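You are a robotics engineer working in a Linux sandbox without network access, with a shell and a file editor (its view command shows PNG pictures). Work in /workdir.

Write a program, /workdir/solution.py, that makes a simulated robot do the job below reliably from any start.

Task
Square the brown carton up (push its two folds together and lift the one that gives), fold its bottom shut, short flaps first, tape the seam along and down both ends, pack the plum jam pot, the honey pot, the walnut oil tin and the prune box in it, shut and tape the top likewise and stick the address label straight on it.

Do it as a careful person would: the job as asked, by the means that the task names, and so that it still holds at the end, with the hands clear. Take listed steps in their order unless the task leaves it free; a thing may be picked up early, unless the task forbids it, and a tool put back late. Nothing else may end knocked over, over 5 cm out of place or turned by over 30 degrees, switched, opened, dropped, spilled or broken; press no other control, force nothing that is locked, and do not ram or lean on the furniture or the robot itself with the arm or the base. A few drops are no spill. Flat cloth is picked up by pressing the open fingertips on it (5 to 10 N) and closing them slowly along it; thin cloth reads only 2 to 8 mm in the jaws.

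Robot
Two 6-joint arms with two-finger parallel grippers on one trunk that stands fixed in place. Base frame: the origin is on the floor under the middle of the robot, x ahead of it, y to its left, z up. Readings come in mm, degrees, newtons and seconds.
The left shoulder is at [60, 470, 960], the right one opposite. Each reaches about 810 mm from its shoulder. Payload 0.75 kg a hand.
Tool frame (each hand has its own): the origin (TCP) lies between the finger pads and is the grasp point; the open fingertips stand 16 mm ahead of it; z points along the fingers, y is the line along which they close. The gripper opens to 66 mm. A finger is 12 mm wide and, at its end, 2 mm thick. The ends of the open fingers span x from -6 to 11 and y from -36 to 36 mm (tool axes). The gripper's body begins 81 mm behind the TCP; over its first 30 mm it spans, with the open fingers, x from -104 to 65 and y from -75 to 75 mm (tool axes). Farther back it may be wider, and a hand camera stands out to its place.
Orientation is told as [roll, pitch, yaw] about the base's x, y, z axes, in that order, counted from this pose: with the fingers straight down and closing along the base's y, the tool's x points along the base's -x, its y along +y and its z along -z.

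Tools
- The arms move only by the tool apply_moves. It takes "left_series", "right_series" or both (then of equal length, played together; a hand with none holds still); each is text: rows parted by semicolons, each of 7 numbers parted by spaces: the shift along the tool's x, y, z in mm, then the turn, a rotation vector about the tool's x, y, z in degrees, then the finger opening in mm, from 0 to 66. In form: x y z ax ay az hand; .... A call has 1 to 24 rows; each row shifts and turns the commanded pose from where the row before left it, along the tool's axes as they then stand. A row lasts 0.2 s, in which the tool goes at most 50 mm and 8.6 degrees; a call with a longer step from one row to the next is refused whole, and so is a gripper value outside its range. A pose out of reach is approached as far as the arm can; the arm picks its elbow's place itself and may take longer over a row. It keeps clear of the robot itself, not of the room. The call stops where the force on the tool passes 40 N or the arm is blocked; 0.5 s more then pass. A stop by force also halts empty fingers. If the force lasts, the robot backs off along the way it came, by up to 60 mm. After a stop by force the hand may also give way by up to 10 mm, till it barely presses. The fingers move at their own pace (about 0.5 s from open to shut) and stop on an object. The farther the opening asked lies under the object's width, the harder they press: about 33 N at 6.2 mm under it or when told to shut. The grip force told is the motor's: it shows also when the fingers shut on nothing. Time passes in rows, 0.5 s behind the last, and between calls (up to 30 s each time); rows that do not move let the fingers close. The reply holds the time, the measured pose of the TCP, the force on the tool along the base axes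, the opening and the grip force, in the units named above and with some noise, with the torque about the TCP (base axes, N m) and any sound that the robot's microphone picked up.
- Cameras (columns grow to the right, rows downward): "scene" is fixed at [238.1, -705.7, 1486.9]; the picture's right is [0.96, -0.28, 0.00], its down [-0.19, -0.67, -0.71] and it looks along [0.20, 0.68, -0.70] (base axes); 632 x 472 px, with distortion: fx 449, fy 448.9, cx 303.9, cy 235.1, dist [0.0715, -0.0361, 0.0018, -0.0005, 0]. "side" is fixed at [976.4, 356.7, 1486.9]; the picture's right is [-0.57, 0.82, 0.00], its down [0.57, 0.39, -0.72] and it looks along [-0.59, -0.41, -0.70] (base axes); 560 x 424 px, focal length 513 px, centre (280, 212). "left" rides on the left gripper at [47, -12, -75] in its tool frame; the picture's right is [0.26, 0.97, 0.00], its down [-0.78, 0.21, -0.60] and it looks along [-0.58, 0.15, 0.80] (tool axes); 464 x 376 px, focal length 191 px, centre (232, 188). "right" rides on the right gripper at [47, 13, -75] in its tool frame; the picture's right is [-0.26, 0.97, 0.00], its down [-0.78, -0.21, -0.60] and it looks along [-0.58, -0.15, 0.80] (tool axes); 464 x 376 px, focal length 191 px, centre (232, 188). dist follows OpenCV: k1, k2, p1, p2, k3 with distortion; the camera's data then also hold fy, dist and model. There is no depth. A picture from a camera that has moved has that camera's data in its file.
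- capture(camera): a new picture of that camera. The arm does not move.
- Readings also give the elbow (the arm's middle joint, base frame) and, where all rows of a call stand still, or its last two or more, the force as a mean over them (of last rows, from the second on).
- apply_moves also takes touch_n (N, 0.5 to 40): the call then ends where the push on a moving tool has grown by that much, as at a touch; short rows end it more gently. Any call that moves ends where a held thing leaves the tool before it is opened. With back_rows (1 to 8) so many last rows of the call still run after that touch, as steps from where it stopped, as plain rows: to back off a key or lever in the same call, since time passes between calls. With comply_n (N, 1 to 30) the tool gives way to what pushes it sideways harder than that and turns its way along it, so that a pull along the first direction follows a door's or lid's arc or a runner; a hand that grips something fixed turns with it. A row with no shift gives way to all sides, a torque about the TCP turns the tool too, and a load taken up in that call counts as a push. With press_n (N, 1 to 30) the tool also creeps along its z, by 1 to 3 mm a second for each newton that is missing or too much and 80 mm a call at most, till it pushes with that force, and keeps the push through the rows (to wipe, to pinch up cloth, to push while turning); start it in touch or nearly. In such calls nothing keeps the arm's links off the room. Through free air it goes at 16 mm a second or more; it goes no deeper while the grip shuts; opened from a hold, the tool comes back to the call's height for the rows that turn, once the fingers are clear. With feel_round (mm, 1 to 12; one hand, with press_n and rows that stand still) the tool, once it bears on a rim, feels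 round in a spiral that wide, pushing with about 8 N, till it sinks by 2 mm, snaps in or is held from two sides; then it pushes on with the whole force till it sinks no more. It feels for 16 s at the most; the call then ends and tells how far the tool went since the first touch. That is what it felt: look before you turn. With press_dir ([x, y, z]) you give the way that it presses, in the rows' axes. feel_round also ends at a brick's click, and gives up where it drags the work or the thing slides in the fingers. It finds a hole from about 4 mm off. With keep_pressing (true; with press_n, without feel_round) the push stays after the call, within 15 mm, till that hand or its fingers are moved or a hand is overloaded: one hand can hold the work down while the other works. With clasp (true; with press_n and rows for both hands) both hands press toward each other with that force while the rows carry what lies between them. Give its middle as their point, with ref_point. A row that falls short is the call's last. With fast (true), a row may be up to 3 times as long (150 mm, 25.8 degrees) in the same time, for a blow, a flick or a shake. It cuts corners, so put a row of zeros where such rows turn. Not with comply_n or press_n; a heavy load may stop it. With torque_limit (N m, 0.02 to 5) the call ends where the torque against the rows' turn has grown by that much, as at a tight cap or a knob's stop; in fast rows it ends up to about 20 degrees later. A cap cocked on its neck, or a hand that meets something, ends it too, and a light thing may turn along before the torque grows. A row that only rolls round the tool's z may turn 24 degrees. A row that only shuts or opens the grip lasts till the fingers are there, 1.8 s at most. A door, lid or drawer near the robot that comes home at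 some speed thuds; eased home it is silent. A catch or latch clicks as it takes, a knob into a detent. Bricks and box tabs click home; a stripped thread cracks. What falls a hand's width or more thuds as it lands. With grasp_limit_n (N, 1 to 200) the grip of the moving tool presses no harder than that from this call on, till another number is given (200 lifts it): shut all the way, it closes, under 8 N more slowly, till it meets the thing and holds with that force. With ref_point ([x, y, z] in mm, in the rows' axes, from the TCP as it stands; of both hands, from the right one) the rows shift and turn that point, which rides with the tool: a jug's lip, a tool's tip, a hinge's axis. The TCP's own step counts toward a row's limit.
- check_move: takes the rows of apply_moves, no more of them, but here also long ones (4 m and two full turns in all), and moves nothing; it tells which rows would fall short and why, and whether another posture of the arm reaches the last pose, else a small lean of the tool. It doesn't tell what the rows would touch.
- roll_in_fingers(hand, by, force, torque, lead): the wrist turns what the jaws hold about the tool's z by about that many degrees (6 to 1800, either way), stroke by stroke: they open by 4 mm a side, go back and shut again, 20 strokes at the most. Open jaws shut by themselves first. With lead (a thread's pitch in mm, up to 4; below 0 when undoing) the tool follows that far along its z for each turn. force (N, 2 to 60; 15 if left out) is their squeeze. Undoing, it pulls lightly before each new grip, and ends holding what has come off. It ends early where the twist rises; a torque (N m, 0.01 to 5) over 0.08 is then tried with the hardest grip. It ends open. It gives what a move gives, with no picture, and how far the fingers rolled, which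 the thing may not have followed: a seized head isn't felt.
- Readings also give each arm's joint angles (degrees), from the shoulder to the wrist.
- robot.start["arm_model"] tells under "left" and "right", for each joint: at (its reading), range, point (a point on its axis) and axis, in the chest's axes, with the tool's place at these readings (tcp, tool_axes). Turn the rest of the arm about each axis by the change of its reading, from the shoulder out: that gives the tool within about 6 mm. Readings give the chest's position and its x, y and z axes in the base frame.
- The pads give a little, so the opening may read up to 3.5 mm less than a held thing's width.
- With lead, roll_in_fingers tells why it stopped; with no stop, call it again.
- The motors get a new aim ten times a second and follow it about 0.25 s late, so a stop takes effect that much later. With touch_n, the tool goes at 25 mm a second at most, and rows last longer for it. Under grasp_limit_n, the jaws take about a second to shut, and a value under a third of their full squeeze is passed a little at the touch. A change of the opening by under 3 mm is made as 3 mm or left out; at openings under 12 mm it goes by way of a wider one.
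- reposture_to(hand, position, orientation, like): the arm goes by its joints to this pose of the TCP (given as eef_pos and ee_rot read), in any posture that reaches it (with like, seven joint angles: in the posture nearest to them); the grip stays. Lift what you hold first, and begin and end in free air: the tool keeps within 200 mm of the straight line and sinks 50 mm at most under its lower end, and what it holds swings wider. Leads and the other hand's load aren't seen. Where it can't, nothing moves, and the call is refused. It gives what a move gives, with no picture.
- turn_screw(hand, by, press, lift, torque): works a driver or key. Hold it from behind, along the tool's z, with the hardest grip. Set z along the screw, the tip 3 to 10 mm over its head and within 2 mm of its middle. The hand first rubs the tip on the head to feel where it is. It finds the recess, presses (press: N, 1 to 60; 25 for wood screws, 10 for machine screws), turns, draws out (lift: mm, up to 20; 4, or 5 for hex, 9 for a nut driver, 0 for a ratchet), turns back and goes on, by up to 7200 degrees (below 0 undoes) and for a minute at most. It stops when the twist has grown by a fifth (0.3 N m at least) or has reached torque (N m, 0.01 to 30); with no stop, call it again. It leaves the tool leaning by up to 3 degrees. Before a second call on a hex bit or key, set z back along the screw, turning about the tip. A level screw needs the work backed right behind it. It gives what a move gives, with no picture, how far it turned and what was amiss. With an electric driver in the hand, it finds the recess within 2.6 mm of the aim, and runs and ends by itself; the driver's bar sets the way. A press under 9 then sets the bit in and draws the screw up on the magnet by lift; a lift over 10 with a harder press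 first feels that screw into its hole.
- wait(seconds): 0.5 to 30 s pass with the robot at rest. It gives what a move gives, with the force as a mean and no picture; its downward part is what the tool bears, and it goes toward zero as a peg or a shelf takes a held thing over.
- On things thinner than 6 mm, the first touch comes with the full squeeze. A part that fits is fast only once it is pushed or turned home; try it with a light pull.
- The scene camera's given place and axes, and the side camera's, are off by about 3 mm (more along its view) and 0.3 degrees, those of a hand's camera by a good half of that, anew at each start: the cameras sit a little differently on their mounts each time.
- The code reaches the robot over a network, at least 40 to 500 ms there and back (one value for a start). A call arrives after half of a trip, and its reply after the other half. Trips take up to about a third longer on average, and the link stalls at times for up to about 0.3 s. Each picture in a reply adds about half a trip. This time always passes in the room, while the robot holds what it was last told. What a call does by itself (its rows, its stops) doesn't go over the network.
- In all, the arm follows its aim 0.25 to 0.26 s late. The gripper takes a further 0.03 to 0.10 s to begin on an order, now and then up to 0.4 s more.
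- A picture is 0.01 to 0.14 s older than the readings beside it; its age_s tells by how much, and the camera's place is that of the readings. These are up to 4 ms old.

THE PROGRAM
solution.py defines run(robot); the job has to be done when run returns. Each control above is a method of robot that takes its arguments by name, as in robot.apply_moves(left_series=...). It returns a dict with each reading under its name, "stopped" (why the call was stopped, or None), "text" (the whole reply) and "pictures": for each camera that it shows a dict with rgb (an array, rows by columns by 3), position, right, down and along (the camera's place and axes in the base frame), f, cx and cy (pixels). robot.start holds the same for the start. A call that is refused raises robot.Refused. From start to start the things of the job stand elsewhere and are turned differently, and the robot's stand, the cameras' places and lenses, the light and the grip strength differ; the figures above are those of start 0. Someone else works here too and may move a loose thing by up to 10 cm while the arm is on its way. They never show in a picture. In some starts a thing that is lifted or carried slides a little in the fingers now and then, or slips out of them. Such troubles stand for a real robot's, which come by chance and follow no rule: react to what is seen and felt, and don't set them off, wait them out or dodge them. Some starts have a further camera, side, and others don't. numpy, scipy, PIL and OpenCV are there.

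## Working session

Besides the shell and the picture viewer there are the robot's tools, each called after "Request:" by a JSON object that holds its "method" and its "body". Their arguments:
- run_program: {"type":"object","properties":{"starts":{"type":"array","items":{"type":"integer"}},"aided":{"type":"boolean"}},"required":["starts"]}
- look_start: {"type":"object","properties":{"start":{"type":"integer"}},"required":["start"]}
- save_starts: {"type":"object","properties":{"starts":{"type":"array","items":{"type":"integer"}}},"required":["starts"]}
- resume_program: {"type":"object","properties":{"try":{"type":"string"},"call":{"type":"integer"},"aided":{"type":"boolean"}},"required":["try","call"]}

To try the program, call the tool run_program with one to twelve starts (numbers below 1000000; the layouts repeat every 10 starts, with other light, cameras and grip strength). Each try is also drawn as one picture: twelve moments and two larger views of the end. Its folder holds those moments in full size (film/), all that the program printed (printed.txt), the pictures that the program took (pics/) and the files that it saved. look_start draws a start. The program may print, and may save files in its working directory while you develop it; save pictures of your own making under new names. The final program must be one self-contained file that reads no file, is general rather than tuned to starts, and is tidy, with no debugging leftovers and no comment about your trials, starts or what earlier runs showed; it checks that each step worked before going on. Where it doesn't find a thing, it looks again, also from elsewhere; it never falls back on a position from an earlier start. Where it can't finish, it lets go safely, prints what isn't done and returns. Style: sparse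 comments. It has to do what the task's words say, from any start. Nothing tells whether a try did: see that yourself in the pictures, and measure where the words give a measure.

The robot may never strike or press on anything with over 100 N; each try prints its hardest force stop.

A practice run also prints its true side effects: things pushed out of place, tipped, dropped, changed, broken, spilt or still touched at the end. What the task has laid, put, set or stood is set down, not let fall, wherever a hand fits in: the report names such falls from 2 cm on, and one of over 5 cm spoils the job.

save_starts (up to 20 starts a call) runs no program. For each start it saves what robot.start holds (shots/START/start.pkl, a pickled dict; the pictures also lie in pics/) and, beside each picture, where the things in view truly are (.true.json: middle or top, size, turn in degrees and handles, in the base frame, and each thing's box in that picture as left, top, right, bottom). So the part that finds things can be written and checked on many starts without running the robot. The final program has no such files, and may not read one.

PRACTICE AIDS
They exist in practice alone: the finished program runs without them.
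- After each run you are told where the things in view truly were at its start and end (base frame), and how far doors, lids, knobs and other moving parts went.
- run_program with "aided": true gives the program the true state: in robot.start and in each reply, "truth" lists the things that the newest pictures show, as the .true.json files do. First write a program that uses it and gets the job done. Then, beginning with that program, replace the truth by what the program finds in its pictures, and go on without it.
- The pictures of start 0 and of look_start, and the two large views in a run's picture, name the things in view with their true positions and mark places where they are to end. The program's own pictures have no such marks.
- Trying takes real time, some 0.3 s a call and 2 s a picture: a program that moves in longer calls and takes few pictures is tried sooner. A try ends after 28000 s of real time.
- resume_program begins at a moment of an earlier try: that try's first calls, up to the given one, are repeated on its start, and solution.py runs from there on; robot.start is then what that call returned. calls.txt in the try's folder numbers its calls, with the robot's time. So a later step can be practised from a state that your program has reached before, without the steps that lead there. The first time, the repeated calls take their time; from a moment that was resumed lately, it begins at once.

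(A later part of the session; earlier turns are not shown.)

```bash
cd /workdir; ls; wc -l src/*.py
```

```text
dev
old
pics
runs
shots
solution.py
src
start0
tmp
   135 src/a_geometry.py
   337 src/b_arm.py
   136 src/c_camera.py
   170 src/c_edges.py
    78 src/d_carton.py
    90 src/d_things.py
   101 src/e_travel.py
   191 src/f_sight.py
   181 src/g_square.py
   159 src/h_shut.py
   165 src/i_tape.py
   106 src/j_turn.py
    78 src/k_pack.py
    85 src/l_label.py
    28 src/m_job.py
  2040 total
```

```bash
cd /workdir; cat src/a_geometry.py src/b_arm.py
```

```text
import contextlib
import itertools

import cv2
import numpy as np
from scipy import ndimage, sparse
from scipy.optimize import least_squares
from scipy.sparse.csgraph import dijkstra
from scipy.spatial.distance import cdist
from scipy.spatial.transform import Rotation

X, Y, Z = np.eye(3)
DOWN = np.diag([-1.0, 1.0, -1.0])


class Failure(Exception):
    """A step cannot be done."""


def require(condition, complaint):
    if not condition:
        raise Failure(complaint)


def persist(attempt, complaint, tries=3):
    require(any(attempt() for _ in range(tries)), complaint)


def vec(*values):
    return np.array(values, float)


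def unit(v):
    return np.asarray(v, float) / np.linalg.norm(v, axis=-1, keepdims=True)


def norm(v):
    return np.linalg.norm(v, axis=-1)


def sind(angle):
    return np.sin(np.radians(angle))


def cosd(angle):
    return np.cos(np.radians(angle))


def atand(y, x):
    return np.degrees(np.arctan2(y, x))


def wrap(angle, period=360.0):
    return (angle + period / 2) % period - period / 2


def rot_x(angle):
    c, s = cosd(angle), sind(angle)
    return np.array([[1, 0, 0], [0, c, -s], [0, s, c]])


def rot_y(angle):
    c, s = cosd(angle), sind(angle)
    return np.array([[c, 0, s], [0, 1, 0], [-s, 0, c]])


def rot_z(angle):
    c, s = cosd(angle), sind(angle)
    return np.array([[c, -s, 0], [s, c, 0], [0, 0, 1]])


def from_rotvec(degrees):
    return cv2.Rodrigues(np.radians(np.asarray(degrees, float)))[0]


def to_rotvec(matrix):
    return np.degrees(Rotation.from_matrix(matrix).as_rotvec())


def heading(azimuth, elevation=0.0):
    return vec(cosd(azimuth) * cosd(elevation), sind(azimuth) * cosd(elevation), sind(elevation))


def axes(z, x=None, y=None):
    """Rotation with the given z axis and its x (or y) axis as near as possible to the one given."""
    z = unit(z)
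    y = unit(np.cross(z, x)) if y is None else unit(y - z * np.dot(y, z))
    return np.column_stack([np.cross(y, z), y, z])


class Pose:
    def __init__(self, p=(0, 0, 0), R=np.eye(3)):
        self.p, self.R = np.array(p, float), np.array(R, float)

    def __matmul__(self, other):
        if isinstance(other, Pose):
            return Pose(self.p + self.R @ other.p, self.R @ other.R)
        return np.asarray(other, float) @ self.R.T + self.p

    def __add__(self, shift):
        return Pose(self.p + shift, self.R)

    def __sub__(self, shift):
        return Pose(self.p - shift, self.R)

    @property
    def inv(self):
        return Pose(-self.R.T @ self.p, self.R.T)

    @property
    def yaw(self):
        return atand(self.R[1, 0], self.R[0, 0])

    def ahead(self, distance):
        return self + distance * self.R[:, 2]

    def turned(self, rotvec, about):
        R = from_rotvec(rotvec)
        return Pose(about + R @ (self.p - about), R @ self.R)

    def toward(self, other, share):
        turn = to_rotvec(self.R.T @ other.R)
        return Pose(self.p + share * (other.p - self.p), self.R @ from_rotvec(share * turn))

    def gap(self, other):
        return norm(other.p - self.p), norm(to_rotvec(self.R.T @ other.R))

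    @staticmethod
    def small(six):
        return Pose(six[:3], from_rotvec(six[3:]))

    @staticmethod
    def placing(local, point, R):
        """The pose with rotation R that brings its point `local` to `point`."""
        return Pose(point - R @ np.asarray(local, float), R)
JOINTS = [0, 1, 3, 4, 5, 6]
TIP = vec(2.5, 0, 16)
OPEN = 66.0
STIFFNESS = vec(1.1, 4.6, 4.3, 0.8, 1.5, 0.15)  # N m per degree


def block(*spans, step=20):
    """Points spread through a box."""
    ticks = [np.linspace(low, high, int(np.ceil(abs(high - low) / step)) + 1) for low, high in spans]
    return np.stack(np.meshgrid(*ticks, indexing='ij'), -1).reshape(-1, 3)


PALM = [block((-25, 25), (-75, 75), (-105, -80), step=26), block((-40, 22), (-22, 22), (-200, -100), step=33),
        block((-106, -55), (-30, 30), (-140, -95), step=30), block((38, 64), (-24, 24), (-96, -70), step=26)]
FINGER = np.vstack([block((-5 - 25 * k, 9 + 21 * k), (5 * k, 2 + 24 * k), (z, z), step=30)
                    for z in np.arange(16, -66, -10) for k in [min(1, (16 - z) / 60)]])


def dense(poses, speed=20.0, turn=6.0):
    """The poses with more between them."""
    filled = [poses[0]]
    for start, goal in zip(poses, poses[1:]):
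        steps = int((np.array(start.gap(goal)) / (speed, turn)).max()) + 1
        filled += [start.toward(goal, k / steps) for k in range(1, steps + 1)]
    return filled


def fingers(grip):
    return [(FINGER + Y * grip / 2) * vec(1, side, 1) for side in (1, -1)]


def hand_points(grip):
    return np.vstack(PALM + fingers(grip))


class Arm:
    """Kinematics and state of one arm. Poses are true ones unless they are called nominal."""

    def __init__(self, name, model, chest):
        self.name = name
        points, joint_axes = np.array(model['point'])[JOINTS], np.array(model['axis'])[JOINTS]
        self.range = np.array(model['range'])[JOINTS]
        self.sign = np.sign(joint_axes[0, 2])
        self.shoulder = points[1] + chest
        at = np.array(model['at'])[JOINTS]
        self.upper = (rot_z(self.sign * at[0]) @ rot_y(at[1])).T @ (points[2] - points[1]) * vec(1, 0, 1)
        self.fore = norm(points[4] - points[2])
        self.hand = norm(model['tcp'] - points[4])
        self.offsets, self.base, self.mount = np.zeros(6), Pose(), Pose()
        self.grip = OPEN
        self.unload()

    def unload(self):
        self.push_at, self.load = TIP, np.zeros((0, 3))

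    def links(self, q):
        """Nominal elbow, wrist and tool pose."""
        swing = rot_z(self.sign * q[0])
        forearm = swing @ rot_y(q[1] + q[2])
        elbow = self.shoulder + swing @ rot_y(q[1]) @ self.upper
        wrist = elbow + self.fore * forearm[:, 2]
        R = forearm @ rot_z(self.sign * q[3]) @ rot_y(q[4]) @ rot_z(self.sign * q[5])
        return elbow, wrist, Pose(wrist + self.hand * R[:, 2], R)

    def nominal(self, q):
        return self.links(q)[2]

    def pose_at(self, q):
        return self.base @ self.nominal(q + self.offsets)

    def shell(self, q, grip):
        """Balls that stand for the hand and the arm's links: centres and radii."""
        elbow, wrist, tool = self.links(q + self.offsets)
        hand = tool @ np.vstack([hand_points(grip), self.load])
        links = np.vstack([np.linspace(self.shoulder, elbow, 8), np.linspace(elbow, wrist, 10)])
        return self.base @ np.vstack([hand, links]), np.r_[np.zeros(len(hand)), np.full(len(links), 40.0)]

    def bodies(self, hand_only=False):
        """Convex parts of the arm as it stands."""
        parts = [self.pose @ part for part in fingers(self.width)]
        if hand_only:
            return parts
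        joints = self.base @ np.array([self.shoulder, *self.links(self.q + self.offsets)[:2]])
        ball = 38 * unit(block((-1, 1), (-1, 1), (-1, 1), step=0.7))
        return parts + [self.pose @ part for part in PALM] + [np.vstack([a + ball, b + ball]) for a, b in zip(joints, joints[1:])]

    def nominal_solutions(self, pose):
        w = pose.p - self.hand * pose.R[:, 2] - self.shoulder
        upper, reach = norm(self.upper), norm(w)
        cosine = (reach ** 2 - upper ** 2 - self.fore ** 2) / (2 * upper * self.fore)
        if abs(cosine) > 1:
            return []
        bend, crook = np.degrees(np.arccos(cosine)), atand(self.upper[0], self.upper[2])
        swing = atand(w[1], w[0])
        q1 = atand(norm(w[:2]), w[2]) - atand(self.fore * sind(bend), upper + self.fore * cosine) - crook
        M = (rot_z(swing) @ rot_y(q1 + bend + crook)).T @ pose.R
        a, b, c = atand(M[1, 2], M[0, 2]), atand(norm(M[:2, 2]), M[2, 2]), atand(M[2, 1], -M[2, 0])
        s = self.sign
        return [vec(s * swing, q1, bend + crook, s * wrap(a + flip), -b if flip else b, s * wrap(c + flip))
                for flip in (0, 180)]

    def margin(self, q):
        """Degrees to the nearest joint limit or to the stretched elbow."""
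        return min((q - self.range[:, 0]).min(), (self.range[:, 1] - q).min(), q[2] - 15)

    def solutions(self, pose):
        found = [wrap(q - self.offsets) for q in self.nominal_solutions(self.base.inv @ pose)]
        return [q for q in found if self.margin(q) > 1]

    def joints_for(self, pose, near):
        return min(self.solutions(pose), key=lambda q: norm(q - near), default=None)

    def track(self, poses, q):
        """Joints along closely spaced poses, or None where the arm cannot follow them."""
        path = []
        for pose in poses:
            following = self.joints_for(pose, q)
            if following is None or np.abs(following - q).max() > 50:
                return None
            q = following
            path.append(q)
        return path

    def can_follow(self, route):
        poses = dense(route)
        return any(self.track(poses, q) for q in self.solutions(poses[0]))

    def within_reach(self, pose, reach, axis, about):
        """The pose turned about an axis by as much as it takes to bring the wrist this near the shoulder."""
        turned = [pose.turned(angle * axis, about) for angle in range(0, 45, 2)]
        return next((each for each in turned if norm(each.ahead(-self.hand).p - self.shoulder) < reach), turned[-1])

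    def read(self, reply):
        get = lambda key: reply[f'{self.name}_{key}']
        R = Rotation.from_euler('xyz', get('ee_rot'), degrees=True).as_matrix() @ DOWN
        self.reading = Pose(get('eef_pos'), R)
        self.q = np.array(get('joint angles'))[JOINTS]
        self.pose = self.pose_at(self.q)
        self.force = np.array(reply.get(f'{self.name}_mean force', get('contact_force')))
        self.width = get('grip_width')

    def forget_aim(self):
        self.aim_q, self.sent = self.q.copy(), self.reading
        self.push, self.lag, self.slip = np.zeros(3), np.zeros(3), np.zeros(6)

    @property
    def aim(self):
        return self.pose_at(self.aim_q)

    def strain(self, q, push):
        """How far the soft joints must be aimed beyond q for the hand to push with this force."""
        if not push.any():
            return 0
        point = self.pose_at(q) @ self.push_at
        return vec(*[(self.pose_at(q + 0.1 * step) @ self.push_at - point) @ push for step in np.eye(6)]) / 1.745 / STIFFNESS

    def sag(self, q):
        """How far weight and friction leave the joints from their aim."""
        elbow, wrist, tool = self.links(q)
        outward = heading(self.sign * q[0])
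        load = (0.55 * (elbow - self.shoulder) + 0.35 * (wrist - elbow) + 0.3 * (tool.p - wrist)) @ outward / 300
        friction = vec(0, 0.2 + 0.85 * abs(load), 0.42, 0.2, 0.2, 0.15)
        return vec(0, 1.7 * load - 0.45, 0.25, 0, 0, 0) - friction * self.slip

    def stairs(self, path):
        """The path with shoulder and elbow moving in turn where their friction would add up."""
        steps, last = [], self.aim_q
        for goal, *rest in path:
            change = goal - last
            if change[1] * change[2] < 0 and min(last[2], goal[2]) < 62:
                parts = int(abs(change[2]) / 2) + 1
                ease = np.sign(change) * vec(0, 0.15, 0.15, 0, 0, 0)
                first, second = np.eye(6)[[1, 2] if change[1] < 0 else [2, 1]]
                for q in np.linspace(last, goal, parts + 1)[1:]:
                    steps += [(q - second * (change / parts + ease), *rest)] * 2 + [(q - first * ease, *rest)] * 2
            else:
                steps.append((goal, *rest))
            last = goal
        return steps

    def commands(self, steps):
        """Nominal poses and grips to command for these steps, after the present one."""
        commands, self.lag = [(self.sent, self.grip)], np.zeros(3)
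        for q, self.grip, self.push in steps:
            self.slip = np.clip(self.slip + np.clip((q - self.aim_q) / 0.15, -1, 1), -1, 1)
            self.aim_q = q
            commands.append((self.nominal(q + self.strain(q, self.push) - self.sag(q)), self.grip))
        return commands

    def row(self, pose, grip):
        step = self.sent.inv @ pose
        six = np.round(np.r_[step.p, to_rotvec(step.R)], 3)
        self.sent = self.sent @ Pose.small(six)
        return ' '.join(f'{value:.3f}' for value in (*six, grip))


class Body:
    """Both arms, with the motions that the job is made of."""

    def __init__(self, robot):
        self.robot = robot
        start = robot.start
        chest = np.round(start['chest position'])
        self.arms = [Arm(name, start['arm_model'][name], chest) for name in ('left', 'right')]
        self.left, self.right = self.arms
        for arm in self.arms:
            arm.read(start)
            arm.forget_aim()

    def call(self, control, **arguments):
        try:
            reply = getattr(self.robot, control)(**arguments)
        except self.robot.Refused as refusal:
            raise Failure(f'{control} was refused: {refusal}')
        if 'left_eef_pos' in reply:
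            for arm in self.arms:
                arm.read(reply)
        return reply

    def play(self, paths, **options):
        """Runs paths {arm: [(joints, grip, push), ...]} of equal length. Returns False if something is in the way.

        Friction in a stretched arm can pass for a force, so a stopped path is taken up again while it makes headway."""
        held = {arm: [(arm.aim_q, arm.grip, arm.push)] for arm in self.arms if arm not in paths}
        for attempt in range(5):
            if self.send({arm: arm.stairs(path) if attempt and held else path for arm, path in paths.items()}, **options):
                return True
            if held:
                self.send(held)
            done = min(np.argmin([norm(q - arm.q) for q, _, _ in path]) for arm, path in paths.items())
            if attempt and not done:
                break
            paths = {arm: path[done:] for arm, path in paths.items()}
        return False

    def send(self, paths, **options):
        commands = {arm: arm.commands(path) for arm, path in paths.items()}
        rows = {arm: [] for arm in paths}
        for legs in zip(*[zip(own, own[1:]) for own in commands.values()]):
            parts = int((np.array([start.gap(goal) for (start, _), (goal, _) in legs]) / (48, 8.3)).max()) + 1
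            for arm, ((start, _), (goal, grip)) in zip(paths, legs):
                rows[arm] += [arm.row(start.toward(goal, k / parts), grip) for k in range(1, parts + 1)]
        for first in range(0, max(map(len, rows.values())), 24):
            series = {f'{arm.name}_series': '; '.join(own[first:first + 24]) for arm, own in rows.items()}
            reply = self.call('apply_moves', **series, **options)
            if reply['stopped'] or 'out of reach' in reply['text']:
                for arm in self.arms:
                    arm.forget_aim()
                return False
        return True

    def follow(self, routes, speed=30.0, turn=6.0, rest=0, **options):
        """Straight moves of all arms in step through waypoints: poses, (pose, grip) or (pose, grip, push)."""
        routes = {arm: route if isinstance(route, list) else [route] for arm, route in routes.items()}
        paths = {arm: [(arm.aim_q, arm.grip, arm.push)] for arm in routes}
        for waypoints in zip(*routes.values()):
            legs, steps = {}, 1
            for arm, waypoint in zip(routes, waypoints):
                q, *held = paths[arm][-1]
                goal, *given = waypoint if isinstance(waypoint, tuple) else (waypoint,)
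                grip, push = given + held[len(given):]
                legs[arm] = arm.pose_at(q), goal, grip, push
                distance, angle = arm.pose_at(q).gap(goal)
                steps = max(steps, int(np.ceil(max(distance / speed, angle / turn, norm(push - held[1]) / 2.5) - 1e-3)))
            shares = np.arange(1, steps + 1) / steps
            for arm, (start, goal, grip, push) in legs.items():
                q, _, pushed = paths[arm][-1]
                path = arm.track([start.toward(goal, share) for share in shares], q)
                if path is None:
                    raise Failure(f'the {arm.name} hand cannot reach {np.round(goal.p)}')
                paths[arm] += [(q, grip, pushed + share * (push - pushed)) for q, share in zip(path, shares)]
        return self.play({arm: path[1:] + path[-1:] * rest for arm, path in paths.items()}, **options)

    def move(self, arm, route, **options):
        return self.follow({arm: route}, **options)

    def set_grip(self, arm, width, **options):
        return self.play({arm: [(arm.aim_q, width, arm.push)]}, **options)

    def press(self, pushes, **options):
        return self.follow({arm: (arm.aim, arm.grip, vec(*push)) for arm, push in pushes.items()}, **options)

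    def lead(self, routes, limit=14.0, speed=8.0, free=None, **options):
        """Follows waypoints one call each, aiming ahead by as much as the hands have lagged.

        The first hand's lag along `free` is left alone."""
        routes = {arm: route if isinstance(route, list) else [route] for arm, route in routes.items()}
        for waypoints in zip(*routes.values()):
            goals = {arm: each if isinstance(each, tuple) else (each,) for arm, each in zip(routes, waypoints)}
            lags = {arm: arm.lag for arm in routes}
            if not self.follow({arm: (goal + arm.lag, *rest) for arm, (goal, *rest) in goals.items()}, speed=speed, **options):
                return False
            for arm, (goal, *_) in goals.items():
                error = goal.p - arm.pose.p
                if free is not None and arm is next(iter(goals)):
                    error -= free * (error @ free)
                lag = lags[arm] + 0.7 * error
                arm.lag = lag * min(1, limit / max(norm(lag), 1e-6))
        return True

    def settle(self, goals, tolerance=1.5, tries=4, **options):
        """Goes to the goals and takes up what the soft joints leave."""
        for _ in range(tries):
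            if not self.lead(goals, rest=1, **options):
                return False
            if all(norm(goal.p - arm.pose.p) < tolerance for arm, goal in goals.items()):
                break
        return True

    def back_off(self, arm):
        """Takes a hand up and off what it touches, by the first way that the arm can follow."""
        for back, up in ((50, 70), (20, 70), (60, 30), (0, 50), (50, 0)):
            route = [arm.aim + min(up, 25) * Z, arm.aim.ahead(-back) + up * Z]
            if arm.track(dense([arm.aim, *route]), arm.aim_q):
                return self.move(arm, [(route[0], arm.grip, 0 * Z), route[1]], speed=15)
        return self.press({arm: 0 * Z})

    def swing(self, arm, goal):
        """Moves by the joints. Rows cannot take the wrist through its straight posture."""
        start = arm.aim_q
        if start[4] * goal[4] < 0:
            before, after = (start + (goal - start) * np.clip((bend * np.sign(goal[4]) - start[4]) / (goal[4] - start[4]), 0, 1)
                             for bend in (-12, 12))
            if not (self.swing(arm, before) and self.reposture(arm, after)):
                return False
        steps = int(np.ceil(np.abs((goal - arm.aim_q) / (4, 4, 4, 6, 6, 7)).max() - 0.01))
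        return self.play({arm: [(q, arm.grip, arm.push) for q in np.linspace(arm.aim_q, goal, steps + 1)[1:]]})

    def reposture(self, arm, q):
        goal = arm.nominal(q)
        angles = Rotation.from_matrix(goal.R @ DOWN).as_euler('xyz', degrees=True)
        reply = self.call('reposture_to', hand=arm.name, position=goal.p.tolist(), orientation=angles.tolist(),
                          like=np.insert(q, 2, 0).tolist())
        arm.aim_q, arm.sent = q, goal
        if reply['stopped']:
            arm.forget_aim()
        return not reply['stopped']
```

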